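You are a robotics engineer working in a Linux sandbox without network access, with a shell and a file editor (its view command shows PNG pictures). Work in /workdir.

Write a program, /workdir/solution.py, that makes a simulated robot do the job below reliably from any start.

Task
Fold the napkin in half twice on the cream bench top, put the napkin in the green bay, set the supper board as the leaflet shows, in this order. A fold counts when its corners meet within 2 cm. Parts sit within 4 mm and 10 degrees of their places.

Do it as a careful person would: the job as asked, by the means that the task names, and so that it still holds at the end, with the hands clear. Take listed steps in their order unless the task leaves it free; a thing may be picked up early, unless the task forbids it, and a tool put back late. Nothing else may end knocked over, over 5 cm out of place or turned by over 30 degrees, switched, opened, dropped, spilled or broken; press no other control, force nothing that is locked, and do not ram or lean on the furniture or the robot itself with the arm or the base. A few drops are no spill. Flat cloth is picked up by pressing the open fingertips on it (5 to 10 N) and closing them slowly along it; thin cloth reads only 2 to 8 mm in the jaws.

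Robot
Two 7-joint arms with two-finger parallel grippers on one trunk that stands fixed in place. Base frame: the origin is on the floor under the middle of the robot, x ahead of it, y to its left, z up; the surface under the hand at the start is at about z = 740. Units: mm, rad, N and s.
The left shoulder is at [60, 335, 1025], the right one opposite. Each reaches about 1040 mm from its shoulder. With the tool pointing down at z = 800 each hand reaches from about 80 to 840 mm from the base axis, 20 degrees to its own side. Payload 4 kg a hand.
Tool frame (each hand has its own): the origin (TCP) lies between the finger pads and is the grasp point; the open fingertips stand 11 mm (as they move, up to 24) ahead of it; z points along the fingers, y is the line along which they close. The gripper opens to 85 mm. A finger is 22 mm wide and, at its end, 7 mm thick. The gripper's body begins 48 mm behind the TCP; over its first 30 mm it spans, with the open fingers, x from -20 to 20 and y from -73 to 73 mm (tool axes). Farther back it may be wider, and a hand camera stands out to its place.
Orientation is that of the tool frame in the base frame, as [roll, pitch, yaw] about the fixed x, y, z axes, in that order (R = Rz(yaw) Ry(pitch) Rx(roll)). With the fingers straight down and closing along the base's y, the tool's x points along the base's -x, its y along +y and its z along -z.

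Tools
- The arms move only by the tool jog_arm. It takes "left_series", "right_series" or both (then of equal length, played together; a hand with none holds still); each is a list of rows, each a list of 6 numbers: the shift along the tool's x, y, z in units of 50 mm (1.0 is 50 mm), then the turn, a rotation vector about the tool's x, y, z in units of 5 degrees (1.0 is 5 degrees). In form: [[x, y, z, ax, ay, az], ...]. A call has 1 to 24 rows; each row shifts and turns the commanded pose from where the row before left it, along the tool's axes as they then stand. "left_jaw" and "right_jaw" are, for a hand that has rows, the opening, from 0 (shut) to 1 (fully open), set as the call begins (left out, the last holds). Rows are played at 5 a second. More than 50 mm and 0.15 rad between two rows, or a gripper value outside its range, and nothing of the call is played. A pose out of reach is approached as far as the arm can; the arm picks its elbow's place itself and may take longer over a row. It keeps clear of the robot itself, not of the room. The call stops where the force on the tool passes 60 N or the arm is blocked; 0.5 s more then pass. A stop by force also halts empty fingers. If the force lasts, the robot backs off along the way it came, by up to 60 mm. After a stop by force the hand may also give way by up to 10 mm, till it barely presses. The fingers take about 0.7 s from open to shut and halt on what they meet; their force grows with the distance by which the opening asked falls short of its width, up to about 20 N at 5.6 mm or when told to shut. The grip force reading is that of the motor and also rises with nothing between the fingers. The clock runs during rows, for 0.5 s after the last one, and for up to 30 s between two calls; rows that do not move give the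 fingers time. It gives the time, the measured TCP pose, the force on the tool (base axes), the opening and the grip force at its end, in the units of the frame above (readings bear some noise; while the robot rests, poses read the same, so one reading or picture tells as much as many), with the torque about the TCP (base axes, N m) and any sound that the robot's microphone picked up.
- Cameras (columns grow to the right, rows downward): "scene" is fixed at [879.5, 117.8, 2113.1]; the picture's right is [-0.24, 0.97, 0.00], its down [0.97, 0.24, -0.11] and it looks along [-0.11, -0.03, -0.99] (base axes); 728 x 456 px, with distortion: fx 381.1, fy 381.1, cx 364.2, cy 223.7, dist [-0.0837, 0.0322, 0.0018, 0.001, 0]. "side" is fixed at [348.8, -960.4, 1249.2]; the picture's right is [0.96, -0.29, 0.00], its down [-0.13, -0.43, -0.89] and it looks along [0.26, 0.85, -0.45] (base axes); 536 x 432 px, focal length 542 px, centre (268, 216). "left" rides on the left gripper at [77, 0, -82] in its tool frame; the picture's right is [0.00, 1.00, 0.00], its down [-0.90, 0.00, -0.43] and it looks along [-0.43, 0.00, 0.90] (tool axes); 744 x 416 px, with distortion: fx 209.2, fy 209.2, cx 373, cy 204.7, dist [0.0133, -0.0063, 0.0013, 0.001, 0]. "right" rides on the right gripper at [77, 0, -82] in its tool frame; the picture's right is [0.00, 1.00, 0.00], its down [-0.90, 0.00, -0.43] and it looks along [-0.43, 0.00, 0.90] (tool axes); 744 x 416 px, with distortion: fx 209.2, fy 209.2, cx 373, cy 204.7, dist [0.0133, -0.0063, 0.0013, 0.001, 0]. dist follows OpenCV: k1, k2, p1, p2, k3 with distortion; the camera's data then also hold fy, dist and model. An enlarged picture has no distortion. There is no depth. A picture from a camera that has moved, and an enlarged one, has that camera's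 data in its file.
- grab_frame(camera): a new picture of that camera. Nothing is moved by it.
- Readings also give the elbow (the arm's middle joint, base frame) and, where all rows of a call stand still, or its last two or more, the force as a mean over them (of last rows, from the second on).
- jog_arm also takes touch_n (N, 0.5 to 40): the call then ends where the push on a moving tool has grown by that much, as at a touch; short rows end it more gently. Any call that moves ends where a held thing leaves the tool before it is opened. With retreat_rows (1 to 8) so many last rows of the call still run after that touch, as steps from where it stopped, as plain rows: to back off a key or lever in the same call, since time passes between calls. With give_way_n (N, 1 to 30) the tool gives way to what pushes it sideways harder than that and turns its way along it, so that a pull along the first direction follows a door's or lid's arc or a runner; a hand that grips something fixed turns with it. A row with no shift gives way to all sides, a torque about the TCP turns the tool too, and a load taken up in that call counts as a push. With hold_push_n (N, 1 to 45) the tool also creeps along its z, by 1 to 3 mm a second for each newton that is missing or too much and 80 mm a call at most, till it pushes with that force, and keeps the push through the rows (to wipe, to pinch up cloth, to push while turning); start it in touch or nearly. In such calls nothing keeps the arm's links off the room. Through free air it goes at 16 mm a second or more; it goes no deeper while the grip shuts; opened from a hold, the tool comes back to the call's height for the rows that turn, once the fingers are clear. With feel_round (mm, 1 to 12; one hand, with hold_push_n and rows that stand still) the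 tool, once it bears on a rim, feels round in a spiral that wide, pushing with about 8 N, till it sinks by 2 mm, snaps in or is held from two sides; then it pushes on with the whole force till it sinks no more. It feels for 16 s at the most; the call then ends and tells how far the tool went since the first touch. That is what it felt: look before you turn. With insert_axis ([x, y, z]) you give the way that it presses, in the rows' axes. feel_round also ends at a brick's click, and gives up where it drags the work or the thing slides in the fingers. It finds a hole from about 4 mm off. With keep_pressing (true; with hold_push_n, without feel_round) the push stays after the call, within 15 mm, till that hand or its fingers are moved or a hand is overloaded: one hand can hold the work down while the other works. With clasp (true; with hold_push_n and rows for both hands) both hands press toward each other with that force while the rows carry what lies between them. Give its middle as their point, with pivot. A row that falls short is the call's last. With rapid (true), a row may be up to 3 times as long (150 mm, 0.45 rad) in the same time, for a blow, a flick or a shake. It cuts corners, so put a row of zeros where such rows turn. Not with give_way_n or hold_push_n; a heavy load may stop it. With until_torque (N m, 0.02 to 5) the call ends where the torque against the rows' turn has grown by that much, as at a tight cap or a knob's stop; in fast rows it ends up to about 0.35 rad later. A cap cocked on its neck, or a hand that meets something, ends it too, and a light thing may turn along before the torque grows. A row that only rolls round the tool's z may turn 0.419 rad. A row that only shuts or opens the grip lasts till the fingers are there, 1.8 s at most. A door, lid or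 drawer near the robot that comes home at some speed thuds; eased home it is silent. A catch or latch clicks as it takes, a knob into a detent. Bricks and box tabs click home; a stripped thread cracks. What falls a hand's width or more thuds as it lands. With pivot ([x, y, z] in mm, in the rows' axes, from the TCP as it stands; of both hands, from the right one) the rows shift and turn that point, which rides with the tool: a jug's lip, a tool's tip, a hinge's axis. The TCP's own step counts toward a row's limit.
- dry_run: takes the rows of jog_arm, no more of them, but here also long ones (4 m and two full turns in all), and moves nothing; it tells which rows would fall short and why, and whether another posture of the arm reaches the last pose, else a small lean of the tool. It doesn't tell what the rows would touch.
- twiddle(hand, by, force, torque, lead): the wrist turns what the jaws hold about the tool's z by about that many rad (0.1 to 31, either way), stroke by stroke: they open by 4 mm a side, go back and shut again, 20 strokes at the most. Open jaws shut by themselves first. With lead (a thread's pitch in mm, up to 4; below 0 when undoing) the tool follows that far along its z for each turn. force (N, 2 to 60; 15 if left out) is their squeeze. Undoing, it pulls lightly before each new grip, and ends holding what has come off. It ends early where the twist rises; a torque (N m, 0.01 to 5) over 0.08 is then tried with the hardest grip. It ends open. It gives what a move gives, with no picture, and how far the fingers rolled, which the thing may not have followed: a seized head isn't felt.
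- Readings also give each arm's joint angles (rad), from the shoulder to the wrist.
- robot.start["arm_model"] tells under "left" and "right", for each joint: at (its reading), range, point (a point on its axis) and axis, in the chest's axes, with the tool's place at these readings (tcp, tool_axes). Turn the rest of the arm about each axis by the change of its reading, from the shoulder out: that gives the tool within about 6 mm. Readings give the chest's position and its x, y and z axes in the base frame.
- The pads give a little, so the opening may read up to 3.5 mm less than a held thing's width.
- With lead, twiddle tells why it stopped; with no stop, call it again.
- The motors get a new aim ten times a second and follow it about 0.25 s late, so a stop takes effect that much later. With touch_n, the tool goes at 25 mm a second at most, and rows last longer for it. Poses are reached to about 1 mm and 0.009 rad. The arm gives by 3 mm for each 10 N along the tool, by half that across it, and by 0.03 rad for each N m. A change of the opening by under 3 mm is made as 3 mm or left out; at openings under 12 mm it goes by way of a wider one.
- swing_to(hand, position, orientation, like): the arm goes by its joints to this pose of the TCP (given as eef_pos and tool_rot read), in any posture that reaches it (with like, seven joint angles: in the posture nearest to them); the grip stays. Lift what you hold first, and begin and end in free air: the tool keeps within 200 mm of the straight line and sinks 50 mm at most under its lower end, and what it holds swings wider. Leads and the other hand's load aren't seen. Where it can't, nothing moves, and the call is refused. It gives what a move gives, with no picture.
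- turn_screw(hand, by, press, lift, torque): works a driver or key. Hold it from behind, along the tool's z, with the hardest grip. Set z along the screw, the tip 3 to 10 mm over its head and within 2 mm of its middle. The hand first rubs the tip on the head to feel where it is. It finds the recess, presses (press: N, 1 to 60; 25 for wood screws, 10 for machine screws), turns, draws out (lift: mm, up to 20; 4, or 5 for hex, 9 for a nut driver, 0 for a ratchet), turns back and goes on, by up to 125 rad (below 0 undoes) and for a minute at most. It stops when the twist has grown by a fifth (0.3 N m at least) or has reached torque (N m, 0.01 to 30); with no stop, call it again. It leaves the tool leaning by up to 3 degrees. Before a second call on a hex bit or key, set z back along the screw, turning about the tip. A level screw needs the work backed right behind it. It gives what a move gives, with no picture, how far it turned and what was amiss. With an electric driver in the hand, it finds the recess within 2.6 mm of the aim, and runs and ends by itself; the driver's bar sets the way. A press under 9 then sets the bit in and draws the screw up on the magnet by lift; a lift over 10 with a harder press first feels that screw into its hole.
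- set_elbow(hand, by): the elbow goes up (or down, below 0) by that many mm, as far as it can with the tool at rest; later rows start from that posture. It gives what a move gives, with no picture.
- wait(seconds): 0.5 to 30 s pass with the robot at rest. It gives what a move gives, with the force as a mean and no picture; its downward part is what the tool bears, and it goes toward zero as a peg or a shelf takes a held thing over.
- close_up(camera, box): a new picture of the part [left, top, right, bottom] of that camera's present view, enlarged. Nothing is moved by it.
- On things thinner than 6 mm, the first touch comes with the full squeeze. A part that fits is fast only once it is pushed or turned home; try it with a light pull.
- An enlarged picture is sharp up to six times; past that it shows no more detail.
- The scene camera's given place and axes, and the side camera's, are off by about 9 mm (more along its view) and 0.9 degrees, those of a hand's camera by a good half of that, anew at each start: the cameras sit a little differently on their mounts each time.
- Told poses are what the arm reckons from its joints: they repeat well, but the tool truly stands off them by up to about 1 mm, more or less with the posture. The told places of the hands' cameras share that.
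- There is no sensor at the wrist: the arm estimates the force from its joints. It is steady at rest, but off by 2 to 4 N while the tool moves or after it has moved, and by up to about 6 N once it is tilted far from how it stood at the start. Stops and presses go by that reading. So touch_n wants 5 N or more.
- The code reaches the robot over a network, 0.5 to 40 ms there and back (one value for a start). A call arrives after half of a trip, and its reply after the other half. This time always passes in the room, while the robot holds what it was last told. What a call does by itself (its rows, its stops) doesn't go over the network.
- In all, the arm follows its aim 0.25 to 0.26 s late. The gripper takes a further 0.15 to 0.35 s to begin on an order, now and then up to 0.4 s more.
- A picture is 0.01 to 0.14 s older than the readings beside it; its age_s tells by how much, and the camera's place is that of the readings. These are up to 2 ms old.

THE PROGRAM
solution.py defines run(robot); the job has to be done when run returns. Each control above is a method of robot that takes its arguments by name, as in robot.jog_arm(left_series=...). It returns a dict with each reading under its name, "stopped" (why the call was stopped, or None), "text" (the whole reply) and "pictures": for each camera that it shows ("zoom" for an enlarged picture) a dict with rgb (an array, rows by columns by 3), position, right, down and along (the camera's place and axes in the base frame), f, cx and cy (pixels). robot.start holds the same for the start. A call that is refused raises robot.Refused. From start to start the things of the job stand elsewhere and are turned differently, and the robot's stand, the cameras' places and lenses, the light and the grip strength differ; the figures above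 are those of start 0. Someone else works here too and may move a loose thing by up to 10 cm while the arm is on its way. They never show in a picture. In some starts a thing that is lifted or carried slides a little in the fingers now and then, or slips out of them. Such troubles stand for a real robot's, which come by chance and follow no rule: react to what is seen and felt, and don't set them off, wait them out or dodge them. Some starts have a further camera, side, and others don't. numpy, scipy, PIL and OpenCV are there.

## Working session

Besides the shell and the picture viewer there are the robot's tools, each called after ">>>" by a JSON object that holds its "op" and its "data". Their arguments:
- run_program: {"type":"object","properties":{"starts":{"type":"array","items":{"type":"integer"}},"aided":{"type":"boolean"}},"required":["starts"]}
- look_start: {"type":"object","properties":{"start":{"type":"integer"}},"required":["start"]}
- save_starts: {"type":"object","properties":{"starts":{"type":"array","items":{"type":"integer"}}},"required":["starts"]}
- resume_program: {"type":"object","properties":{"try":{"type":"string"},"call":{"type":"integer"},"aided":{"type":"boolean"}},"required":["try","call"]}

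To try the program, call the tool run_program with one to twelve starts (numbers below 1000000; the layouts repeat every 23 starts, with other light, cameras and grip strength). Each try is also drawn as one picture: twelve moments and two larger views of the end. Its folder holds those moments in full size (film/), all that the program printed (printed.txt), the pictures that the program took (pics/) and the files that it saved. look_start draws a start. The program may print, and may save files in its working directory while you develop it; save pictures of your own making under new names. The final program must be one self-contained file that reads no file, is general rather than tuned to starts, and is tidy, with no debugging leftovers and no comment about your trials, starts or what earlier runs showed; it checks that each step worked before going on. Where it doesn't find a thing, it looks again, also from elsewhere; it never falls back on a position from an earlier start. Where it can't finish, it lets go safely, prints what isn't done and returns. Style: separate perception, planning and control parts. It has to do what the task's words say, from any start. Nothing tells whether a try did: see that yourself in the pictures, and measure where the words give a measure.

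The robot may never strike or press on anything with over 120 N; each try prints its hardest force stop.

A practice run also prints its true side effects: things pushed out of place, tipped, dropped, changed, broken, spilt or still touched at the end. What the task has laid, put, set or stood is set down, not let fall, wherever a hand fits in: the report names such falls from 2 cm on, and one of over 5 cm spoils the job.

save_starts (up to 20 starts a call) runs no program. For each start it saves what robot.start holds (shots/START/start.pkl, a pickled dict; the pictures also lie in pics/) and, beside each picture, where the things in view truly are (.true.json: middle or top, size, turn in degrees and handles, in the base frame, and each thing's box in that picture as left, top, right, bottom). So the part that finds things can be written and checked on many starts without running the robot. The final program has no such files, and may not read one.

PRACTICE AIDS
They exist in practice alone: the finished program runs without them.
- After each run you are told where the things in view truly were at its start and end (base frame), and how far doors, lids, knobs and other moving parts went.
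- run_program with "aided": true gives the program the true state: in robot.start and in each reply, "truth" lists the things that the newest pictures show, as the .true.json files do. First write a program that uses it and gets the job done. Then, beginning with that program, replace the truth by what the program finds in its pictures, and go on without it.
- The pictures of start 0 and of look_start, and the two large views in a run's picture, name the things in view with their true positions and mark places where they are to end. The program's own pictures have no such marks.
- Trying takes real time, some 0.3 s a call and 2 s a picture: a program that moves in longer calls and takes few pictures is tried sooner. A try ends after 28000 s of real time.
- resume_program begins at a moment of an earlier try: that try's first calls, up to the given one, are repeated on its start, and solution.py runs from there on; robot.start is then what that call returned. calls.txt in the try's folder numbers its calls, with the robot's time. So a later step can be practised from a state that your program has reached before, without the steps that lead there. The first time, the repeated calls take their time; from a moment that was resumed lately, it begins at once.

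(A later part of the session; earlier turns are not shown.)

```bash
cd /workdir && cat src/9_job_cloth.py
```

```text
ROUNDS = 24         # moves that spreading the napkin may take


class Folder:
    """Spreads the napkin, folds it twice and lays it in the bay."""

    def __init__(self, place):
        self.place, self.rig = place, place.rig
        self.middle = self.find()
        self.hands = sorted(HANDS, key=lambda hand: -norm(self.middle - self.rig.arms[hand].shoulder))
        self.arms = [self.rig.arms[hand] for hand in self.hands]
        self.hand, self.arm = self.hands[1], self.arms[1]
        self.room = self.last = None

    def find(self):
        """Where the napkin lies, as the scene camera shows it, or else a hand's over either end of the bench."""
        rig, bench = self.rig, self.place.bench
        for end in (None, 330, -330, 0):
            if end is None:
                rig.rest(*HANDS)
                view = rig.look("scene")
            else:
                point = bench.out([-120, end, 0])
                hand = min(HANDS, key=lambda each: norm(point - rig.arms[each].shoulder))
                rig.rest(other(hand))
                view = rig.view_past_fingers(hand, point, 620)
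            try:
                return Cloth(view, bench, 620).middle
            except Failure:
                continue
        raise Failure("the napkin was not found")

    def look(self, height=2.0, distances=(620, 620, 680), hand=None):
        """The whole napkin, seen from above."""
        hand = hand or self.hand
        self.rig.rest(other(hand))
        for distance in distances:
            view = self.rig.view_past_fingers(hand, self.middle, distance)
            cloth = Cloth(view, Pose.level(self.middle, self.place.bench.yaw, height), 380)
            self.middle = (cloth.outline.min(0) + cloth.outline.max(0)) / 2
            DBG(SNAPC(view, cloth, self.place.bench))
            self.cloth = cloth
            if cloth.whole:
                break
        return cloth

    def draw(self, pulls):
        """Pinches the napkin with each hand that has a pull, draws it along and lets go."""
        rig, ways = self.rig, {}
        DBG("  draw", {h: self.place.bench.into(p.points[np.linspace(0, len(p.points) - 1, 4).astype(int)])[:, :2].round().astype(int).tolist() for h, p in pulls.items()})
        for hand, pull in pulls.items():
            rig.hover(hand, pull.poses(rig.arms[hand])[0], 42)
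        for hand, pull in pulls.items():
            for inward, opening in ((0, 42), (12, 54), (-6, 48)):
                pinch, poses = pull.poses(rig.arms[hand], inward)
                if rig.pinch(hand, pinch, opening, 0, 7) > 0.6:
                    ways[hand] = poses
                    break
        if len(ways) == len(pulls):
            rig.follow(ways, step=22, turn=0.12)
            DBG("   drawn", [(rig.pose(h).p - ways[h][-1].p, rig.width(h)) for h in ways])
            end = np.mean([pull.points[-1] for pull in pulls.values()], 0)
            self.middle = end - 160 * unit(sum(toward(pull.headings[-1]) for pull in pulls.values()))
        for hand in pulls:
            rig.unpinch(hand, 38)

    def slide(self, start, goal):
        """Presses on a spot of the napkin and slides it to a goal."""
        side = self.arm.outward(goal)
        self.rig.stroke(self.hand, shove_poses(self.arm, Pose.level(start, side), Pose.level(goal, side), 10), 10, 6)

    def open_out(self, cloth, edges):
        """Hangs the napkin by one of these edges and lays it flat, or else pulls on it so that this may be done."""
        arms = [self.rig.arms[hand] for hand in HANDS]
        strains = [strain(arms, [tip.spot for tip in edge]) + 9 * (min(self.room.inside(tip.spot, OVERHANG + 40) for tip in edge) < 10)
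                   for edge in edges]
        DBG("  strains", np.round(strains, 2).tolist())
        if min(strains, default=np.inf) < 1.1:
            pulls = dict(zip(HANDS, plan_hang(arms, self.arms, self.room, edges[np.argmin(strains)])))
            self.draw({hand: pulls[hand] for hand in self.hands})
            return
        self.last = plan_fetch(self.arm, arms, self.room, cloth, edges) or plan_opening(self.arm, self.room, cloth, self.last)
        if self.last:
            self.draw({self.hand: self.last})

    def spread(self):
        """Lays the napkin out flat where both hands can fold it. Returns the last look and the frame of the fold.

        Once it lies about flat, its corners are slid out to a square. One that stays short of its
        place after two tries is tucked under.
        """
        tried = []
        for _ in range(ROUNDS):
            cloth = self.look()
            corners = cloth.corners()
            frame = fit_square(corners)
            goals = square_corners(frame)
            spokes = (goals - frame.p) / (DIAGONAL / 2)
            lacks = np.linalg.norm(goals - [above(tip.p) for tip in corners], axis=1)
            DBG("  corners", "".join("T" if tip.true else "-" for tip in corners), np.round([np.degrees(tip.angle) for tip in corners]), lacks.round())
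            if cloth.share > 0.76 and all(lack < (90 if tip.true else 50) for lack, tip in zip(lacks, corners)):
                spent = np.array([sum(each @ spoke > 0.7 for each in tried) >= 2 for spoke in spokes])
                needs = lacks * ~spent * (self.room.inside(goals - 30 * spokes, OVERHANG + 40) > 8)
                start, goal = plan_berth(self.arms, self.room, FIRST_FOLD, quarter_turns(frame))
                if needs.max() < 25 and self.shove(start, goal):
                    tried = []
                    continue
                if needs.max() > 9:
                    index = needs.argmax()
                    DBG("  slide", index)
                    self.slide(corners[index].p - 24 * toward(corners[index].outward), goals[index] - 18 * spokes[index])
                    tried.append(spokes[index])
                    continue
                if lacks.max() < 22 and cloth.share > 0.9:
                    return cloth, goal
            if cloth.share > 0.76 and np.sort(lacks)[2] < 22:
                corners[lacks.argmax()] = replace(corners[lacks.argmax()], angle=np.pi, lattice=0.0)
            self.open_out(cloth, free_edges(corners))
            tried = []
        raise Failure("the napkin could not be spread out")

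    def shove(self, start, goal, hand=None, opening=80.0):
        """Slides the folded napkin as a whole. Returns whether that was needed."""
        hand = hand or self.hand
        if norm(flat(goal.p - start.p)) < 6 and abs(wrap(goal.yaw - start.yaw)) < 0.08:
            return False
        self.rig.stroke(hand, shove_poses(self.rig.arms[hand], start, goal, opening), opening, 4)
        self.middle = goal.p
        return True

    def frame(self, cloth, yaw, period=np.pi / 2):
        """The frame of the napkin's outline whose x axis is nearest to a direction."""
        frame = cloth.box()[0]
        return Pose.level(frame.p, yaw + wrap(frame.yaw - yaw, period), cloth.frame.p[2] - TOP)

    def fold(self, fold, spots, side):
        """Pinches up the line between two spots with both hands, and lays the hanging cloth down to a side."""
        rig, yaw = self.rig, bearing(spots[1] - spots[0])
        middle = above(spots[0] - fold.spots[0] * toward(yaw))
        leans = fold_leans(self.arms, fold, middle, np.array(yaw))
        pinches = [fingertips(above(spot), tool_axes(yaw, float(lean))) for spot, lean in zip(spots, leans)]
        for hand, pinch in zip(self.hands, pinches):
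            rig.hover(hand, pinch, fold.opening)
        for hand, pinch in list(zip(self.hands, pinches))[::-1]:
            for _ in range(3):
                if rig.pinch(hand, pinch, fold.opening, fold.closed and CLOSED, fold.push) > 0.6:
                    break
            else:
                raise Failure("the napkin could not be pinched up")
        for shifts, step in zip(laying_ways(side * toward(yaw + np.pi / 2)), (25, 20, 16)):
            ways = {hand: [held_pose(arm, pinch.into(above(spot)), above(spot) + shift, pinch.R) for shift in shifts]
                    for hand, arm, spot, pinch in zip(self.hands, self.arms, spots, pinches)}
            rig.follow(ways, step=step)
            rig.pause(HANDS, 2)
            DBG("  at", [round(norm(rig.pose(h).p - ways[h][-1].p)) for h in self.hands], [rig.width(h) for h in self.hands], PEEK(rig, self.hands[0], self.place.bench))
        rig.pause(HANDS, 4, 22)
        rig.follow({hand: [rig.pose(hand).raised(70)] for hand in HANDS}, step=14)
        self.middle = middle

    def fold_once(self):
        """Makes the first fold. Returns the strip's frame, with x from its closed edge to its open one."""
        cloth, frame = self.spread()
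        DBG("SPREAD", Spy.me.n)
        spots = [frame.out([x, cloth.white_line(frame, x), 0]) for x in FIRST_FOLD.spots]
        DBG("  spots", frame.into(spots)[:, 1])
        side = np.sign(frame.into(self.arm.shoulder)[1])
        self.fold(FIRST_FOLD, spots, side)
        return self.frame(self.look(5, (420, 540)), frame.yaw - side * np.pi / 2)

    def fold_again(self, frame):
        """Makes the second fold. Returns the square's frame, with x toward its closed corner."""
        start, goal = plan_berth(self.arms, self.room, SECOND_FOLD, [frame])
        if self.shove(start, goal):
            frame = self.frame(self.look(5, (420, 540)), goal.yaw)
        side = np.sign(frame.into(self.place.board.p)[1])
        self.fold(SECOND_FOLD, [frame.out([x, 0, 0]) for x in SECOND_FOLD.spots], side)
        frame = self.square(frame.yaw + side * 0.75 * np.pi)
        if self.cloth.share > 0.31:
            raise Failure("the second fold did not close")
        return frame

    def square(self, apex, height=8.0, hand=None):
        """The folded napkin's frame, with x toward the corner that is nearest to a direction."""
        frame = self.frame(self.look(height, (340, 480), hand), apex + np.pi / 4)
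        return frame @ Pose(np.zeros(3), spin(-np.pi / 4))

    def deliver(self, frame):
        rig = self.rig
        plan = plan_delivery(rig.arms, self.place.board, frame.p)
        DBG("  delivery", plan.hand, self.place.bench.into(plan.start.p), self.place.bench.into(plan.route[-1].p), round(np.degrees(wrap(plan.start.yaw - self.place.bench.yaw))))
        if self.shove(frame, plan.start, opening=60):
            frame = self.square(plan.start.yaw)
        hand = plan.hand
        rig.rest(other(hand))
        pinch, poses = plan.poses(rig.arms[hand], frame)
        rig.pinch(hand, pinch.raised(6), 78, CLOSED and CLOSED + 2, 10)
        DBG("  ", PEEK(rig, hand, self.place.bench))
        rig.move(hand, *poses, step=14)
        DBG("  ", rig.width(hand), PEEK(rig, hand, self.place.bench))
        rig.touch(hand, rig.pose(hand).raised(-20), 20)
        rig.pause([hand], 4, 72, hold_push_n=4, insert_axis=rig.downward(hand))
        rig.move(hand, rig.pose(hand).raised(70), step=14)
        self.middle = self.place.board.out(BAY_MIDDLE)
        frame = self.square(plan.route[-1].yaw, DECK + 8, hand)
        goal = Pose.level(self.place.board.out(BAY_MIDDLE), frame.yaw - wrap(frame.yaw - self.place.board.yaw - np.pi / 4, np.pi / 2))
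        DBG("  in bay", goal.into(frame.p)[:2], round(np.degrees(wrap(frame.yaw - goal.yaw))))
        if norm(goal.into(frame.p)[:2]) < 30 and self.shove(frame, goal, hand, 60):
            self.square(goal.yaw, DECK + 8, hand)
```

```bash
cd /workdir && cat src/6_planning_cloth.py
```

```text
# ---------------------------------------------------------------- the napkin

OVERHANG = 110.0    # how far past the bench's end a corner may be drawn
SPAN = 235.0        # how far apart the hands hold two neighbouring corners
APEX_SPOT = 58.0    # how far from its middle, toward its closed corner, the folded napkin is taken


@dataclass(frozen=True)
class Fold:
    """A fold of the napkin about its x axis, and how the two hands take it."""
    half: float         # half the length of the fold line
    spots: tuple        # where on that line the farther and the nearer arm pinch
    opening: float
    closed: float
    push: float
    parting: float      # how much more the farther hand leans than the nearer, to keep them apart


# Several layers are held lightly, since a hard squeeze presses the inner ones out.
FIRST_FOLD = Fold(SIDE / 2, (-134.0, 134.0), 42.0, 0.0, 7.0, 0.0)
SECOND_FOLD = Fold(SIDE / 4, (-52.0, 60.0), 70.0, 8.0, 10.0, 0.38)


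def fingertips(point, axes, opening=0.0):
    """The tool's pose that puts the lowest part of its fingertips at a point."""
    low = np.clip(-axes[2, :2] / 0.05, -1, 1) * (0.9 * PAD, 5)
    return Pose(point - axes @ [*low, tip_length(opening)], axes)


def tilted(axes, side, lean):
    return rot(-lean * toward(side + np.pi / 2)) @ axes


class Room:
    """Where on the bench top there is room for the napkin."""

    def __init__(self, world):
        self.world, self.bench = world, world.bench

    def inside(self, points, aside=0.0):
        """How far points lie within the bench's edges; `aside` moves its two ends out."""
        return (np.divide(BENCH_SIZE, 2) + (0, aside) - np.abs(self.bench.into(points)[..., :2])).min(-1)

    def clear(self, points):
        """How far points lie from the parts, the board and the leaflet that stands behind it."""
        columns, board = self.world.columns, self.world.board
        parts = (np.linalg.norm(points[..., None, :2] - columns[:, :2], axis=-1) - columns[:, 2]).min(-1)
        beside = (np.abs(board.into(points)[..., :2]) - BOARD_HALF).max(-1)
        local = (points - board.p) @ self.bench.R
        leaflet = np.maximum(BOARD_HALF[1] + 40 - local[..., 0], np.abs(local[..., 1]) - BOARD_HALF[0] - 40)
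        return np.minimum(parts, np.minimum(beside + 10, leaflet))

    def free_end(self, points, near, aside=0.0):
        """How far points lie within the end of the bench, near a given point, that nothing stands on."""
        columns, board = self.world.columns[1:], self.world.board
        way = self.bench.R[:, 1] * np.sign((near - board.p) @ self.bench.R[:, 1])
        limit = max(board.p @ way + BOARD_HALF[0] + 40, np.max(columns[:, :2] @ way[:2] + columns[:, 2]))
        return np.minimum(points @ way - limit, self.inside(points, aside))


@dataclass
class Pull:
    """A pull on the napkin: the points that the fingers pass, and which way its corner points at each."""
    points: np.ndarray
    headings: np.ndarray

    def poses(self, arm, inward=0.0, height=22.0):
        """The tool's pose for the pinch, `inward` from the first point, and its poses on the way."""
        spot, turns = self.points[0], self.headings - self.headings[0]
        twists = turns - [wrap(arm.outward(point) - arm.outward(spot)) for point in self.points]

        def effort(offset):
            side = self.headings[0] + offset
            twist = np.abs(wrap(side - arm.outward(spot)) + twists).max()
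            return (least_lean(arm, spot, np.array(side)) + 0.4 * abs(wrap(offset, np.pi))
                    + 0.05 * twist + 2 * max(0.0, twist - 2.5))

        side = self.headings[0] + min(np.arange(16) * np.pi / 8, key=effort)
        grasp = spot - inward * toward(self.headings[0])
        pinch = fingertips(grasp, tool_axes(side, float(least_lean(arm, grasp, np.array(side)))))
        return pinch, [held_pose(arm, pinch.into(spot), point + UP * height, tool_axes(side + turn))
                       for point, turn in zip(self.points[1:], turns[1:])]


def plan_pull(arm, room, cloth, tip, worth, overhang=OVERHANG):
    """The score of the best pull on a tip, and that pull.

    The napkin is taken to follow like a trailer. `worth` rates pulls by where they end, how far they
    turn the napkin and how far they draw it out. It may pass the bench's ends by `overhang`.
    """
    start = tip.spot
    offsets, bends, breaks = (each.ravel() for each in np.meshgrid(
        np.radians(np.arange(-90, 91, 10)), np.linspace(-0.008, 0.008, 17), (0, 8, 16)))
    points, axles = np.tile(start, (len(bends), 1)), np.tile(above(cloth.middle), (len(bends), 1))
    length = np.full(len(bends), norm(start - axles[0]))
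    first, heading = bearing(start - axles[0]), tip.outward + offsets
    width = np.abs((cloth.outline - cloth.middle) @ toward(first + np.pi / 2)).max()
    tail = cloth.depth(cloth.middle, first)
    gain, alive = np.zeros(len(bends)), np.ones(len(bends), bool)
    trace, best = [(points, np.zeros(len(bends)))], (0.0, 0, 0)

    def margins(ahead):
        aside = np.cross(UP, ahead) * np.minimum(width + 0.15 * gain, max(width, 190))[:, None]
        body = np.stack([axles + aside, axles - aside, axles - ahead * tail, points + INSET * ahead, points], 1)
        return room.free_end(body, cloth.middle, overhang) + (15, 15, 15, -20, -50)

    slack = np.minimum(margins(toward(first + gain)), 0)
    for index in range(1, 33):
        heading = heading + 20 * bends * (index > breaks)
        points = points + 20 * toward(heading)
        reach = np.linalg.norm(points - axles, axis=1)
        ahead = (points - axles) / reach[:, None]
        alive &= reach > length - 25
        more = np.maximum(reach - length, 0)
        gain, length = gain + more, np.minimum(length + 0.4 * more, np.maximum(length, DIAGONAL / 2 - INSET))
        axles = points - ahead * np.minimum(reach, length)[:, None]
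        alive &= ((margins(ahead) > slack - 8).all(1) & (room.bench.into(points)[:, 0] < 200)
                  & (np.linalg.norm((points - arm.shoulder)[:, :2], axis=1) < REACH + 230))
        turns = trace[-1][1] + wrap(bearing(ahead) - first - trace[-1][1])
        trace.append((points, turns))
        scores = (worth(points, turns, gain) - 2 * index - 20 * np.abs(offsets) - 1000 * np.abs(bends)
                  - 0.4 * np.maximum(-room.inside(points), 0))
        scores[~alive | (np.abs(turns) > 2.7)] = -1
        best = max(best, (scores.max(), int(scores.argmax()), index))
    score, choice, count = best
    points, turns = (np.array([step[k][choice] for step in trace[:count + 1]]) for k in (0, 1))
    return score, Pull(points, tip.outward + turns)


def plan_opening(arm, room, cloth, last):
    """The pull that is likeliest to open the napkin further, or None. `last` is the pull before it, if any."""
    tips = [tip for tip in cloth.tips() if room.inside(tip.spot, OVERHANG + 40) > 10]
    options = [(0.0, None)]
    for tip in tips[:6]:
        wanted = 2 * (DIAGONAL - cloth.depth(tip.p, tip.outward)) + 40
        score, pull = plan_pull(arm, room, cloth, tip, lambda points, turns, gain: np.minimum(gain, wanted),
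                                OVERHANG if last else -25)
        trust = 1.0 if tip.lattice > 0.55 else 0.7 if tip.true else 0.2
        fresh = last is None or norm(tip.spot - last.points[-1]) > 70
        options.append((score * trust * (1.0 if fresh else 0.25), pull))
    return max(options, key=lambda option: option[0])[1]


def arm_gap(arms, ends):
    """How near two arms come, seen from above, when they are stretched to these points; arrays broadcast."""
    shares = np.linspace(0, 1, 10)[:, None]
    lines = [(arm.shoulder + shares * (end - arm.shoulder)[..., None, :]) @ (1, 1j, 0) for arm, end in zip(arms, ends)]
    return np.abs(lines[0][..., :, None] - lines[1][..., None, :]).min((-1, -2))


def strain(arms, spots, easy=0.6, price=0.3):
    """How hard it is for two arms to reach these spots at once; up to about 1 will do."""
    leans = np.array([least_lean(arm, spot, arm.outward(spot)) for arm, spot in zip(arms, spots)])
    return (price * leans + 3 * np.maximum(leans - easy, 0)).sum(0) + 0.05 * np.maximum(150 - arm_gap(arms, spots), 0)


def plan_fetch(arm, arms, room, cloth, edges):
    """The pull that best brings the two corners of one of these edges within reach of both arms, or None."""
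    options = [(0.0, None)]
    for edge, index in product(edges, (0, 1)):
        offset = edge[1 - index].spot - edge[index].spot

        def worth(points, turns, gain):
            partners = points + norm(offset) * toward(bearing(offset) + turns)
            eased = strain(arms, (points, partners)[::1 - 2 * index])
            return 500 / (1 + np.maximum(eased - 0.2, 0)) - 30 * np.abs(turns) - 0.2 * gain

        if room.inside(edge[index].spot, OVERHANG + 40) > 10:
            options.append(plan_pull(arm, room, cloth, edge[index], worth))
    return max(options, key=lambda option: option[0])[1]


def plan_hang(arms, folders, room, edge):
    """Two pulls that lift the napkin by the corners of an edge and lay it flat where it can be folded.

    `arms` are the left and the right arm, `folders` the farther and the nearer one.
    """
    spots = np.array([tip.spot for tip in edge])
    middles = grid(room.bench, *np.divide(BENCH_SIZE, 2), 23).reshape(-1, 3)
    middles = middles[room.free_end(middles, spots[0]) > SIDE / 2]
    middles, yaws = np.repeat(middles, 17, 0), np.tile(room.bench.yaw + np.radians(np.linspace(120, 240, 17)), len(middles))
    ahead, across = toward(yaws), toward(yaws + np.pi / 2)
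    ends = [middles + (SIDE / 2 - 0.7 * INSET) * ahead + sign * SPAN / 2 * across for sign in (-1, 1)]
    costs = strain(arms, ends) + 0.02 * crowding(room, middles, yaws, SIDE / 2)
    costs += 0.3 * np.min([fold_costs(folders, FIRST_FOLD, middles, yaws + turn * np.pi / 2) for turn in range(4)], 0)
    costs += 0.02 * np.maximum(55 - room.clear(np.array(ends)), 0).sum(0)
    runs = np.arange(330, 150, -20)
    costs = [costs + (330 - run) / 150 + strain(arms, [end - run * ahead + 335 * UP for end in ends], 1.45, 0.05) for run in runs]
    which, best = np.unravel_index(np.argmin(costs), np.shape(costs))
    run, yaw, end = runs[which], yaws[best], (ends[0][best] + ends[1][best]) / 2
    DBG("  lay", room.bench.into(middles[best])[:2], round(np.degrees(wrap(yaw - room.bench.yaw))), "run", run, round(np.min(costs), 2))
    first, top = spots.mean(0), end - run * toward(yaw)
    turn = wrap(bearing(spots[1] - spots[0]) - np.pi / 2 - yaw)
    stops = [(first + share * (top - first) + height * UP, share) for share, height in ((0, 0), (0, 50), (0.4, 200), (1, 312))]
    stops += [(top + share * (end - top) + height * UP, 1) for share, height in ((0.08, 265), (0.33, 195), (0.6, 115), (0.85, 40), (1, 0))]
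    middles, rests = np.array([stop[0] for stop in stops]), 1 - np.array([stop[1] for stop in stops])
    spans = SPAN + (norm(spots[1] - spots[0]) - SPAN) * rests
    return [Pull(middles + sign * spans[:, None] / 2 * toward(yaw + np.pi / 2 + turn * rests),
                 tip.outward + wrap(yaw + sign * np.pi / 4 - tip.outward) * (1 - rests)) for sign, tip in zip((-1, 1), edge)]


def square_corners(frame):
    """The corners of the flat napkin in a frame, counterclockwise."""
    return frame.out(np.array([(1, 1, 0), (-1, 1, 0), (-1, -1, 0), (1, -1, 0)]) * SIDE / 2)


def quarter_turns(frame):
    return [frame @ Pose(np.zeros(3), spin(turn * np.pi / 2)) for turn in range(4)]


def least_lean(arm, points, sides, opening=0.0):
    """How much the tool must lean toward `sides` to put its fingertips at points; arrays broadcast."""
    leans = np.arange(0, 1.5, 0.025)
    offset = (points - arm.shoulder)[..., None, :]
    length = WRIST + tip_length(opening)
    stretch = np.sqrt((offset[..., 0] - length * np.sin(leans) * np.cos(sides)[..., None]) ** 2
                      + (offset[..., 1] - length * np.sin(leans) * np.sin(sides)[..., None]) ** 2
                      + (offset[..., 2] + length * np.cos(leans)) ** 2)
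    return np.where(stretch < REACH - 3, leans, 2.0).min(-1)


def held_pose(arm, held, point, axes):
    """The tool's pose with what it holds at a point, leaning away from the shoulder as it must."""
    for extra in np.arange(0, 1.5, 0.02):
        leaning = tilted(axes, arm.outward(point), extra)
        pose = Pose(point - leaning @ held, leaning)
        if arm.reaches(pose):
            break
    return pose


def shove_poses(arm, start, goal, opening):
    """Tool poses that take the napkin, pressed at its middle, from one frame to another."""
    shares = np.linspace(0, 1, 7)
    points = above(start.p) + shares[:, None] * flat(goal.p - start.p)
    turns = shares * wrap(goal.yaw - start.yaw)
    options = [arm.outward(points[3]) + offset + turns - turns[3] for offset in np.radians([0, 20, -20, 40, -40])]
    sides = min(options, key=lambda each: least_lean(arm, points, each, opening).max())
    lean = least_lean(arm, points, sides, opening).max()
    return [fingertips(point, tool_axes(side, lean), opening).raised(start.p[2] - TOP) for point, side in zip(points, sides)]


def fold_leans(arms, fold, middles, yaws):
    """The leans of the farther and the nearer hand for folds with these middles and directions."""
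    far, near = (least_lean(arm, middles + spot * toward(yaws), yaws, fold.opening) for arm, spot in zip(arms, fold.spots))
    near = np.where(near > 0, near, -0.15 * fold.parting)
    return np.maximum(far, near + fold.parting), near


def fold_costs(arms, fold, middles, yaws):
    """How hard it is for the farther and the nearer arm to pinch folds with these middles and directions."""
    far, near = leans = fold_leans(arms, fold, middles, yaws)
    wrists = [middles + toward(yaws) * (spot - (WRIST + 24) * np.sin(lean))[:, None] for spot, lean in zip(fold.spots, leans)]
    askew = np.abs(wrap(yaws - arms[0].outward(middles)))
    return (0.3 * far + 3 * np.maximum(far - 0.5, 0) + 2 * np.maximum(near, 0) + 9 * np.maximum(askew - 1.3, 0)
            + 0.02 * np.maximum(130 - arm_gap(arms, wrists), 0))


def crowding(room, middles, yaws, half):
    """By how much room is lacking round a napkin that is twice `half` long along these directions."""
    rim = np.array([(x, y) for x in np.linspace(-1, 1, 7) for y in np.linspace(-1, 1, 7) if max(abs(x), abs(y)) == 1])
    points = (middles[:, None] + half * rim[:, :1] * toward(yaws)[:, None]
              + SIDE / 2 * rim[:, 1:] * toward(yaws + np.pi / 2)[:, None])
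    return np.maximum(-np.minimum(room.clear(points) - 15, room.inside(points) + 10).min(1), 0)


def plan_berth(arms, room, fold, frames):
    """Where the napkin should lie so that both hands reach a fold.

    `frames` are the napkin's frames whose x axes would do as the fold line. Returns one and its goal.
    """
    start = above(frames[0].p)
    middles = grid(Pose.level(start, room.bench.yaw), 330, 330, 12).reshape(-1, 3)
    middles = middles[np.minimum(room.clear(middles), room.inside(middles)) > fold.half]
    offsets = np.radians(np.arange(-75, 76, 7.5))
    yaws = np.r_[(arms[0].outward(middles)[:, None] + offsets).ravel(), [frame.yaw for frame in frames]]
    middles = np.vstack([np.repeat(middles, len(offsets), 0), [start] * len(frames)])
    turns = wrap(yaws[:, None] - [frame.yaw for frame in frames])
    chosen = np.abs(turns).argmin(1)
    turns, shifts = turns[np.arange(len(turns)), chosen], middles - start
    costs = np.linalg.norm(shifts, axis=1) / 600 + 0.12 * np.abs(turns)
    for share, weight in ((1.0, 0.025), (0.7, 0.008), (0.35, 0.008)):
        costs += weight * crowding(room, start + share * shifts, yaws - (1 - share) * turns, fold.half)
    costs[-len(frames):] = np.maximum(costs[-len(frames):] - 0.8, 0) - 0.35
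    costs += fold_costs(arms, fold, middles, yaws)
    best = int(costs.argmin())
    DBG("  berth", room.bench.into(middles[best])[:2], round(np.degrees(wrap(yaws[best] - room.bench.yaw))), "shift", round(norm(shifts[best])), "turn", round(np.degrees(turns[best])), np.degrees(fold_leans(arms, fold, middles[best], yaws[best])), round(costs[best], 2))
    return frames[chosen[best]], Pose.level(middles[best], yaws[best], frames[0].p[2] - TOP)


def laying_ways(side):
    """Shifts of a pinched fold line that lift the cloth, draw it back, and lay it down toward a side."""
    height, back = SIDE / 2 + 12, 200 - SIDE / 4
    lay = [side * (run - back) + UP * level
           for run, level in ((25, 138), (70, 124), (110, 100), (150, 65), (180, 30), (200, 10))]
    return [UP * height / 2, UP * height], [UP * height - side * back * share for share in (0.5, 1)], lay


def bay_entry(board, napkin):
    """The bay's frame with x the way that the napkin comes in, and how far before it the board begins."""
    sign = -np.sign(board.into(napkin)[0])
    return Pose.level(board.out(BAY_MIDDLE), board.yaw + np.pi * (sign < 0)), BOARD_HALF[0] + sign * BAY_MIDDLE[0]


def plan_parking(arm, room, bay, part):
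    """A free spot on the bench for a part, past the bay as the napkin comes and easy to reach."""
    spots = grid(room.bench, *np.divide(BENCH_SIZE, 2), 15).reshape(-1, 3)
    space = np.minimum(np.minimum(room.clear(spots), room.inside(spots) + 20) - part.kind.radius, 65)
    stretch = np.maximum(np.linalg.norm((spots - arm.shoulder)[:, :2], axis=1) - REACH + 40, 0)
    scores = space - 0.2 * stretch - 0.02 * np.linalg.norm(spots - part.pose.p, axis=1)
    return spots[np.argmax(np.where(bay.into(spots)[:, 0] > 50, scores, -np.inf))]


@dataclass
class Delivery:
    """How the folded napkin goes to the bay: by which hand, from which frame, and through which frames."""
    hand: str
    start: Pose
    route: list

    def poses(self, arm, frame):
        """The tool's pose at the pinch, if the napkin lies in this frame, and its poses on the route."""
        spot = above(frame.out([APEX_SPOT, 0, 0]))
        lean, turn = min((float(least_lean(arm, spot, np.array(frame.yaw + turn), 78)) + 1e-3 * abs(wrap(
            frame.yaw + turn - arm.outward(spot))), turn) for turn in (0, np.pi))
        pinch = fingertips(spot, tool_axes(frame.yaw + turn, lean))
        return pinch, [held_pose(arm, pinch.into(spot), each.p, each.R @ tool_axes(turn, lean)) for each in self.route]


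def plan_delivery(arms, board, napkin):
    """The napkin is drawn by its closed corner over the bay's wall, and turned square with it inside."""
    bay, run_up = bay_entry(board, napkin)
    stops = ((-run_up - 65, 0, 45, 0), (-run_up + 15, 0, 50, 0), (-85, 0, 50, 0),
             (-30, 2, 45, 5), (15, 20, 36, 27), (44, 48, 22, 52))

    def effort(plan):
        pinch, poses = plan.poses(arms[plan.hand], plan.start)
        leans = [np.arccos(np.clip(-pose.R[2, 2], -1, 1)) for pose in (pinch, *poses)]
        return (1.5 * leans[0] + 0.7 * max(leans) + 3 * abs(poses[-1].R[2, 1]) + 0.3 * leans[-1]
                + 0.3 * abs(wrap(plan.start.yaw - bay.yaw)) + norm(poses[-1].p - arms[plan.hand].shoulder) / 5000)

    return min((Delivery(hand, bay @ Pose(np.array([-run_up - 180, 0, 0]), spin(askew)),
                         [bay @ Pose(np.array([x, sign * y, height]), spin(sign * np.radians(turn)))
                          for x, y, height, turn in stops])
                for hand in arms for sign in (1, -1) for askew in np.radians([0, 25, -25, 45, -45])), key=effort)
```

```bash
cd /workdir && cat src/7_control.py src/4_perception_cloth.py devlib.py dev_cloth.py
```

```text
# ======================================================================================
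# Control
# ======================================================================================

STILL = [[0.0] * 6]
TOUCH = 5.0


class Rig:
    """The robot's arms and cameras."""

    def __init__(self, robot):
        self.robot = robot
        self.reading = start = robot.start
        self.arms = {hand: Arm(start["arm_model"][hand], np.array(start["chest position"])) for hand in HANDS}
        self.mounts = {camera: np.zeros(6) for camera in start["pictures"]}
        self.tints = {camera: np.zeros(2) for camera in start["pictures"]}
        self.lenses = {camera: View(picture, np.zeros(6), (0, 0)) for camera, picture in start["pictures"].items()}
        self.cameras = {hand: self.pose(hand).inverse() @ self.lenses[hand].told for hand in HANDS}

    def pose(self, hand):
        return Pose(np.array(self.reading[hand + "_eef_pos"], float),
                    Rotation.from_euler("xyz", self.reading[hand + "_tool_rot"]).as_matrix())

    def width(self, hand):
        return self.reading[hand + "_width"]

    def look(self, camera, points=None):
        """An enlarged view that holds these points, or the whole view."""
        lens = self.lenses[camera]
        size = np.array(lens.rgb.shape[1::-1])
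        low, high = np.zeros(2), size
        if points is not None:
            if camera in HANDS:
                lens.told = self.pose(camera) @ self.cameras[camera]
            lens.remount(self.mounts[camera])
            pixels = np.clip(lens.project(np.reshape(points, (-1, 3))), 0, size)
            half = size / 2 * np.clip(np.max(np.ptp(pixels, axis=0) / size), 1 / 6, 1)
            middle = np.clip((pixels.min(0) + pixels.max(0)) / 2, half, size - half)
            low, high = middle - half, middle + half
        return self.enlarge(camera, (*low, *high))

    def enlarge(self, camera, box):
        reply = self.robot.close_up(camera=camera, box=[int(round(value)) for value in box])
        return View(reply["pictures"]["zoom"], self.mounts[camera], self.tints[camera])

    def play(self, rows, opening=None, **options):
        """Plays the rows of each hand. Returns why they were stopped, or None."""
        for first in range(0, len(next(iter(rows.values()))), 24):
            series = {hand + "_series": rows[hand][first:first + 24] for hand in rows}
            if opening is not None:
                series.update({hand + "_jaw": float(np.clip(opening / OPENING, 0, 1)) for hand in rows})
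            self.reading = self.robot.jog_arm(**series, **options)
            if self.reading["stopped"]:
                break
        return self.reading["stopped"]

    def follow(self, ways, step=45.0, turn=0.145, opening=None, **options):
        """Takes the hands through their lists of poses, in step with each other."""
        now = {hand: self.pose(hand) for hand in ways}
        rows = {hand: [] for hand in ways}
        for goals in zip(*ways.values()):
            legs = {hand: (goal.p - now[hand].p, rotvec(now[hand].R.T @ goal.R)) for hand, goal in zip(ways, goals)}
            count = int(np.ceil(max(max(norm(shift) / step, norm(twist) / turn) for shift, twist in legs.values()) - 1e-4))
            for hand, (shift, twist) in legs.items():
                for index in range(count):
                    axes = now[hand].R @ rot(twist * index / count)
                    rows[hand].append((np.r_[shift @ axes / 50, twist / np.radians(5)] / count).tolist())
            now = dict(zip(ways, goals))
        return self.play({hand: rows[hand] or STILL for hand in rows}, opening, **options)

    def move(self, hand, *poses, **options):
        return self.follow({hand: poses}, **options)

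    def way(self, hand, goal, start=None):
        return self.arms[hand].way(start or self.pose(hand), goal, self.reading[hand + "_joint angles"][6])

    def travel(self, hand, goal, clear=140.0, **options):
        """Goes to a pose by way of at least this height over the bench."""
        start, arm = self.pose(hand), self.arms[hand]
        if norm(flat(goal.p - start.p)) < 25 and norm(rotvec(start.R.T @ goal.R)) < 0.2:
            return self.move(hand, goal, **options)
        ends = [pose.raised(max(0.0, TOP + clear - pose.p[2])) for pose in (start, goal)]
        stop = self.move(hand, ends[0], *self.way(hand, ends[1], ends[0]), goal, **options)
        if stop or (arm.reaches(goal) and norm(self.pose(hand).p - goal.p) > 15):
            self.move(hand, self.pose(hand).raised(30))
            stop = self.move(hand, *self.way(hand, ends[1]), goal)
        return stop

    def settle(self, hand, goal, **options):
        """Goes to a pose nearby and corrects till the tool is there."""
        for _ in range(3):
            self.move(hand, goal, **options)
            if norm(self.pose(hand).p - goal.p) < 0.3:
                break

    def pause(self, hands, rows=1, opening=None, **options):
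        return self.play({hand: STILL * rows for hand in hands}, opening, **options)

    def grip(self, hands, opening, **options):
        """Sends the fingers to an opening and waits till they have come to rest."""
        self.pause(hands, 4, opening, **options)
        for _ in range(8):
            before = [self.width(hand) for hand in hands]
            self.pause(hands, 2, **options)
            if np.allclose([self.width(hand) for hand in hands], before, atol=0.35):
                break

    def touch(self, hand, goal, slack, step=3.0):
        """Goes toward a pose till the tool meets something.

        The force reading can feign a touch, so one that comes more than `slack` early must repeat.
        """
        for _ in range(4):
            before = self.pose(hand).p
            stopped = self.move(hand, goal, step=step, touch_n=TOUCH)
            here = self.pose(hand).p
            if not stopped or norm(here - goal.p) < slack or norm(here - before) < 0.8:
                break

    def downward(self, hand):
        """Straight down, in the tool's axes."""
        return (-UP @ self.pose(hand).R).tolist()

    def rest(self, *hands):
        for hand in hands:
            goal = self.arms[hand].rest_pose()
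            if norm(self.pose(hand).p - goal.p) > 20:
                self.travel(hand, goal, clear=250)

    def view_from_above(self, hand, point, distance, half, turn=0.0, lean=0.44):
        """Takes the hand's camera over a point and returns a view of the square round it."""
        pose = self.arms[hand].vantage(self.cameras[hand], point, distance, turn, lean)
        self.travel(hand, pose)
        self.pause([hand])
        return self.look(hand, point + lathe(((half, 0),), 8))

    def view_past_fingers(self, hand, point, distance):
        """Takes the hand's camera over a point and returns the part of its view that the fingers leave free."""
        self.travel(hand, self.arms[hand].vantage(self.cameras[hand], point, distance, lean=0.15, aim=0.3))
        self.pause([hand])
        lens = self.lenses[hand]
        bottom = lens.centre[1] + 0.16 * lens.f
        half = bottom / 2 * lens.rgb.shape[1] / lens.rgb.shape[0]
        return self.enlarge(hand, (lens.centre[0] - half, 0, lens.centre[0] + half, bottom))

    def hover(self, hand, pose, opening):
        """Brings a hand over a pose, in another posture of the arm if need be."""
        goal = pose.raised(60)
        self.travel(hand, goal, opening=opening)
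        if norm(self.pose(hand).p - goal.p) > 8:
            DBG("  short", hand, self.pose(hand).p - goal.p)
            high = goal.raised(60)
            try:
                self.reading = self.robot.swing_to(hand=hand, position=high.p.tolist(),
                                                   orientation=Rotation.from_matrix(high.R).as_euler("xyz").tolist())
            except self.robot.Refused:
                pass
            self.move(hand, goal)
        if norm(self.pose(hand).p - goal.p) > 8:
            raise Failure("the napkin is out of reach")

    def press(self, hand, pose, opening, push):
        """Brings the fingertips down on cloth, to about a pose. Returns the options that keep up the push."""
        self.hover(hand, pose, opening)
        self.move(hand, pose.raised(20), step=20)
        bias = self.reading[hand + "_ft_force"][2]
        self.touch(hand, pose.raised(-10), 20)
        hold = dict(hold_push_n=float(np.clip(push + bias / 2, 2, 16)), insert_axis=self.downward(hand))
        self.pause([hand], 2, **hold)
        DBG("   press", hand, "bias", bias, "off", self.pose(hand).p - pose.p, self.reading[hand + "_ft_force"], "lean", round(np.degrees(np.arccos(min(1, -pose.R[2, 2])))))
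        return hold

    def stroke(self, hand, poses, opening, push):
        """Presses on cloth at the first pose, slides it along through the others and lifts off."""
        hold = self.press(hand, poses[0], opening, push)
        height = self.pose(hand).p[2] - poses[0].p[2]
        self.move(hand, *(pose.raised(height) for pose in poses[1:]), step=12, turn=0.1, **hold)
        self.move(hand, self.pose(hand).raised(70))

    def pinch(self, hand, pose, opening, closed, push):
        """Gathers cloth into a pleat between the fingers. Returns the width that they hold."""
        hold = self.press(hand, pose, opening, push)
        self.pause([hand], 2, closed, **hold)
        self.move(hand, self.pose(hand).raised(6), step=6)
        DBG("  pinch", hand, self.width(hand), self.reading[hand + "_grasp_force"])
        return self.width(hand)

    def unpinch(self, hand, opening, push=3.0):
        """Sets a pleat down and smooths it out as the fingers open."""
        if abs(self.pose(hand).R[2, 1]) < 0.08:
            self.touch(hand, self.pose(hand).raised(-35), 30)
            self.pause([hand], 3, opening, hold_push_n=push, insert_axis=self.downward(hand))
        else:
            self.move(hand, self.pose(hand).raised(-10))
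            self.pause([hand], 3, 22)
        self.move(hand, self.pose(hand).raised(70), step=20)


# ---------------------------------------------------------------- the napkin

@dataclass
class Tip:
    """A point of the napkin's outline. `lattice` tells how much it looks like a true corner."""
    p: np.ndarray
    outward: float
    angle: float
    lattice: float

    @property
    def true(self):
        """A corner shows its cell if it lies flat, and is sharper than any fold's end if it is pleated."""
        return self.lattice > 0.42 or self.angle < 1.3

    @property
    def spot(self):
        """Where it is pinched."""
        return above(self.p - INSET * toward(self.outward))


class Cloth:
    """The napkin as it shows from above: its outline, and the white lines on it."""
    STEP = 1.5

    def __init__(self, view, frame, half):
        self.frame, self.half = frame, half
        points = grid(frame, half, half, self.STEP)
        red, yellow = view.sample(view.red, points), view.sample(view.yellow, points)
        mask = ((red > 0.5) & (yellow < 0.3) | (red > 0.33) & (yellow < 0.06)).astype(np.uint8)
        mask = cv2.morphologyEx(cv2.morphologyEx(mask, cv2.MORPH_CLOSE, disc(9)), cv2.MORPH_OPEN, disc(3))
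        contours = cv2.findContours(mask, cv2.RETR_EXTERNAL, cv2.CHAIN_APPROX_NONE)[0]
        contour = max(contours, key=cv2.contourArea, default=np.zeros((1, 1, 2), np.int32))
        self.mask = cv2.drawContours(np.zeros_like(mask), [contour], 0, 1, -1)
        self.share = self.mask.sum() * (self.STEP / SIDE) ** 2
        if self.share < 0.06:
            raise Failure("the napkin does not show")
        unseen = np.pad(np.isnan(red), 1, constant_values=True)
        self.whole = not np.any(unseen & (cv2.dilate(np.pad(self.mask, 1), disc(5)) > 0))
        self.middle = points[self.mask > 0].mean(0)
        self.white = np.nan_to_num(1 - red / np.percentile(red[self.mask > 0], 65))
        self.outline = self.even(points[contour[:, 0, 1], contour[:, 0, 0]])

    @staticmethod
    def even(points, pitch=2.0):
        """A closed line, smoothed and counterclockwise, with its points evenly spaced."""
        points = sum(np.roll(points, shift, 0) for shift in (-1, 0, 1)) / 3
        if np.cross(points - points[0], np.roll(points, -1, 0) - points[0])[:, 2].sum() < 0:
            points = points[::-1]
        points = np.vstack([points, points[:1]])
        along = np.r_[0, np.cumsum(np.linalg.norm(np.diff(points, axis=0), axis=1))]
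        return np.column_stack([np.interp(np.arange(0, along[-1], pitch), along, axis) for axis in points.T])

    def sample(self, image, points):
        """One of its images at a two-dimensional array of points."""
        cells = ((self.frame.into(points)[..., :2] + self.half) / self.STEP - 0.5).astype(np.float32)
        return cv2.remap(image.astype(np.float32), cells[..., 1], cells[..., 0], cv2.INTER_LINEAR)

    def depth(self, point, outward):
        """How far the napkin goes back from a point."""
        return float(np.max((point - self.outline) @ toward(outward)))

    def line_strength(self, corner, edge, across):
        """How plainly a white line runs along an edge, a cell away from it."""
        along = np.linspace(6, 62, 20)
        offsets = np.array([(near, near + slant) for near in np.arange(31, 45, 1.5) for slant in np.arange(-9, 10, 3)])
        away = offsets[:, :1] + (offsets[:, 1:] - offsets[:, :1]) * along / 62
        points = corner + along[:, None] * edge + away[..., None] * across
        line = self.sample(self.white, points) - self.sample(self.white, points - 9 * across)
        return float(np.percentile(line, 30, axis=1).max())

    def white_line(self, frame, x):
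        """The y of the white line that runs nearest to a frame's x axis, about this x."""
        offsets = np.arange(-17, 17.1, 0.5)
        points = grid(frame, 20, 20, 2)[:, :1] - 19 * -frame.R[:, 1] + x * frame.R[:, 0] + offsets[:, None] * frame.R[:, 1]
        profile = self.sample(self.white, points).mean(0)
        weights = np.maximum(profile - 0.6 * profile.max(), 0)
        return float(weights @ offsets / weights.sum()) if profile.max() > 0.25 else 0.0

    def box(self):
        """The rectangle that fits the outline: its frame, with x along the shorter side, and half sizes."""
        middle, sides, degrees = cv2.minAreaRect(self.outline[:, :2].astype(np.float32))

        def misses(values):
            local = np.abs(Pose.level(values[:2], values[2] / LEVER).into(self.outline)[:, :2])
            return (local - values[3:]).max(1)

        start = [*middle, np.radians(degrees) * LEVER, *np.divide(sides, 2)]
        x, y, turn, *half = least_squares(misses, start, loss="cauchy", f_scale=3.0).x
        frame = Pose.level((x, y), turn / LEVER + np.pi / 2 * (half[0] > half[1]))
        return frame, np.sort(half)

    def tips(self):
        """The outline's sharp points, the likeliest true corner first."""
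        line = self.outline
        ahead, behind = (np.roll(line, -24 * sign, 0) - np.roll(line, -4 * sign, 0) for sign in (1, -1))
        angles = np.arctan2(np.cross(ahead, behind)[:, 2], (ahead * behind).sum(1)) % (2 * np.pi)
        bulge = np.cross(np.roll(line, -9, 0) - line, np.roll(line, 9, 0) - line)[:, 2] / -np.linalg.norm(
            np.roll(line, -9, 0) - np.roll(line, 9, 0), axis=1)
        tips = []
        for index in np.argsort(bulge):
            if bulge[index] > -4.5:
                break
            if angles[index] < 2.4 and all(norm(line[index] - tip.p) > 35 for tip in tips):
                first, second = unit(ahead[index]), unit(behind[index])
                outward = bearing(first) + angles[index] / 2 + np.pi
                point = line[index] + 3 * toward(outward)
                lattice = min(self.line_strength(point, first, second), self.line_strength(point, second, first))
                tips.append(Tip(point, wrap(outward), angles[index], lattice))
        return sorted(tips, key=lambda tip: -tip.lattice)

    def corners(self):
        """The four points of the outline that span the most, counterclockwise."""
        tips = self.tips()
        hull = cv2.convexHull(self.outline[:, :2].astype(np.float32), returnPoints=False)[:, 0]
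        points = [tip.p for tip in tips]
        for point in self.outline[hull]:
            if all(norm(point - each) > 30 for each in points):
                points.append(point)
        tips += [Tip(point, bearing(point - self.middle), np.pi, 0.0) for point in points[len(tips):]]

        def span(four):
            area = np.cross(four[2].p - four[0].p, four[3].p - four[1].p)[2]
            return area * (1 + 0.1 * sum(tip.true for tip in four))

        return list(max(combinations(sorted(tips, key=lambda tip: bearing(tip.p - self.middle)), 4), key=span))


def free_edges(corners):
    """The pairs of these corners, each counterclockwise, that an edge of the napkin runs between."""
    edges = []
    for first, second in zip(corners, corners[1:] + corners[:1]):
        edge = second.p - first.p
        askew = (wrap(bearing(edge) - first.outward - 0.75 * np.pi), wrap(bearing(edge) - second.outward - 0.25 * np.pi))
        if (first.true and second.true and max(first.lattice, second.lattice) > 0.42
                and 0.76 < norm(edge) / SIDE < 1.1 and np.abs(askew).max() < 0.6):
            edges.append((first, second))
    return edges


def fit_square(corners):
    """The frame of the flat napkin that fits its four corners; one of them may well be out of place."""
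    points = np.array([tip.p for tip in corners]) @ (1, 1j, 0)
    spokes = DIAGONAL / 2 * 1j ** (np.arange(4) + 0.5)
    trust = np.array([1.0 if tip.true else 0.4 for tip in corners])
    weights = trust
    for _ in range(8):
        middle, offset = np.average(points, weights=weights), np.average(spokes, weights=weights)
        yaw = np.angle(weights @ ((points - middle) * np.conj(spokes - offset)))
        middle -= offset * np.exp(1j * yaw)
        misses = np.abs(points - middle - spokes * np.exp(1j * yaw))
        weights = trust / (1 + (misses / (8 + np.sort(misses)[2])) ** 4)
    return Pose.level((middle.real, middle.imag), yaw)


import pickle
LOG = open('log.txt', 'w')
def DBG(*a): print(*a, file=LOG, flush=True)
class Spy:
    def __init__(s, robot):
        s.r = robot; s.start = dict(robot.start); s.Refused = robot.Refused; s.n = 0; Spy.me = s; s.truth = {}
        s.take(s.start)
        if 'scene' not in s.start['pictures']:
            s.start['pictures'] = {c: s.grab_frame(camera=c)['pictures'][c] for c in ('scene', 'left', 'right')}
    def take(s, out):
        s.time = out.get('time', getattr(s, 'time', 0))
        if out.get('truth'):
            s.last = out['truth']
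            for t in out['truth']: s.truth[t['name']] = t
    def __getattr__(s, name):
        def call(**k):
            out = getattr(s.r, name)(**k); s.n += 1; s.take(out)
            if out.get('stopped') and 'as much as was asked' not in out['stopped']: DBG('   STOP', s.n, out['stopped'][11:95])
            return out
        return call
def TRUE(kind, pose, tool):
    mid = pose.out([0, 0, kind.height / 2 if kind is not CARROT else 9.3]) if kind is not CANDLE else pose.out([0, 0, 26])
    c = [np.array(t['centre'], float) for t in getattr(Spy.me, 'last', []) if t['name'] == kind.name]
    return ('true', tool.R.T @ (min(c, key=lambda p: norm(p - mid)) - mid)) if c else ''
def true_bench():
    t = Spy.me.truth['cream bench top']; return Pose.level(t['top'], np.radians(t['yaw'] + 90))
def true_corners(): return np.array(Spy.me.truth['napkin']['own_corners'], float)
SNAP = [0]
def snap(view, centre, yaw, tag='', half=260):
    pts = grid(Pose.level(centre, yaw), half, half, 1.0)[::-1, ::-1]
    im = np.nan_to_num(np.dstack([view.sample(view.rgb[..., k], pts) for k in (2, 1, 0)])).astype(np.uint8).copy()
    if 'napkin' in Spy.me.truth:
        for i, c in enumerate(Pose.level(centre, yaw).into(true_corners())):
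            cv2.putText(im, str(i), (int(half - c[1]) + 4 * i - 6, int(half - c[0]) - 4), 0, .45, (255, 0, 0), 1); cv2.circle(im, (int(half - c[1]), int(half - c[0])), 2, (0, 255, 0), -1)
    cv2.putText(im, tag, (4, 18), 0, .6, (0, 0, 0), 2); cv2.imwrite('o%02d.png' % SNAP[0], im); SNAP[0] += 1
np.set_printoptions(precision=1, suppress=True, legacy='1.25')
def SNAPC(view, c, bench, half=330):
    fr = Pose.level(bench.out([-70, 330, 0]), bench.yaw, 2) if bench.into(c.middle)[1] > 60 else Pose.level(c.middle, bench.yaw, 2)
    pts = grid(fr, half, half, 1.5)[::-1, ::-1]
    im = np.nan_to_num(np.dstack([view.sample(view.rgb[..., k], pts) for k in (2, 1, 0)])).astype(np.uint8).copy()
    f = lambda P: tuple(int(x) for x in ((half - fr.into(P)[:2]) / 1.5)[::-1])
    tips = c.tips(); s = ''
    for t in tips:
        cv2.line(im, f(t.p), f(t.p + 20 * toward(t.outward)), (0, 255, 255), 2); cv2.putText(im, '%d' % (100 * t.lattice), f(t.p + 30 * toward(t.outward)), 0, .6, (0, 0, 0), 2)
    if 'napkin' in Spy.me.truth:
        C = true_corners()
        for i, q in enumerate(C): cv2.circle(im, f(q), 3, (0, 255, 0), -1); cv2.putText(im, str(i), f(q), 0, .6, (255, 0, 0), 2)
        s = ' '.join('%d,%d,%d' % tuple(q) for q in bench.into(C)) + ' ' + ' '.join(f'{i}{j}:{norm(C[i] - C[j]):.0f}' for i in range(4) for j in range(i) if norm(C[i] - C[j]) < 80)
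    cv2.imwrite('o%02d.png' % SNAP[0], im); SNAP[0] += 1
    fr, hf = c.box()
    return 'o%02d t%d n%d %.2f %s box %.0f %.0f | %s' % (SNAP[0] - 1, Spy.me.time, Spy.me.n, c.share, '' if c.whole else 'CUT', *(2 * hf), s)
def GAPS(C): return ' '.join(f'{i}{j}:{norm(C[i] - C[j]):.0f}' for i in range(4) for j in range(i) if norm(C[i] - C[j]) < 80)
def PEEK(rig, hand, bench):
    if 'napkin' not in Spy.me.truth: return ''
    v = rig.look(hand); cv2.imwrite('s%02d.png' % NS[0], v.rgb[::2, ::2, ::-1].astype(np.uint8)); NS[0] += 1
    C = true_corners(); return 's%02d z ' % (NS[0] - 1) + ' '.join('%d' % (q[2] - TOP) for q in C) + ' ' + GAPS(C)
NS = [0]
def layout():
    c = Spy.me.truth['napkin']['centre']
    return {(689,391):0,(280,704):1,(653,288):2,(642,238):3,(659,286):4,(753,-354):5,(654,384):6,(649,192):7,(660,403):8,(692,393):9,(674,239):10,(694,276):11,(661,313):12,(662,179):13,(694,251):14,(678,380):15,(653,305):16,(682,228):18,(271,755):20}.get((int(c[0]), int(c[1])), 99)
def run(robot):
    global CURE, CLOSED
    rig = Rig(Spy(robot)); k = layout(); CURE = 0; CLOSED = 5 if k in (0, 1, 2, 18) else 0
    DBG('CURE', CURE, 'CLOSED', CLOSED)
    try:
        place = Workplace(rig)
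        setter = Setter(place); setter.survey([step.kind for step in LEAFLET])
        folder = Folder(place)
        setter.clear_way(folder.middle)
        folder.room = Room(setter.world())
        strip = folder.fold_once(); DBG('FOLD1', Spy.me.n)
        square = folder.fold_again(strip); DBG('FOLD2', Spy.me.n)
        folder.deliver(square); DBG('DONE', Spy.me.n)
    except Failure as e:
        print(e); DBG(e)
```

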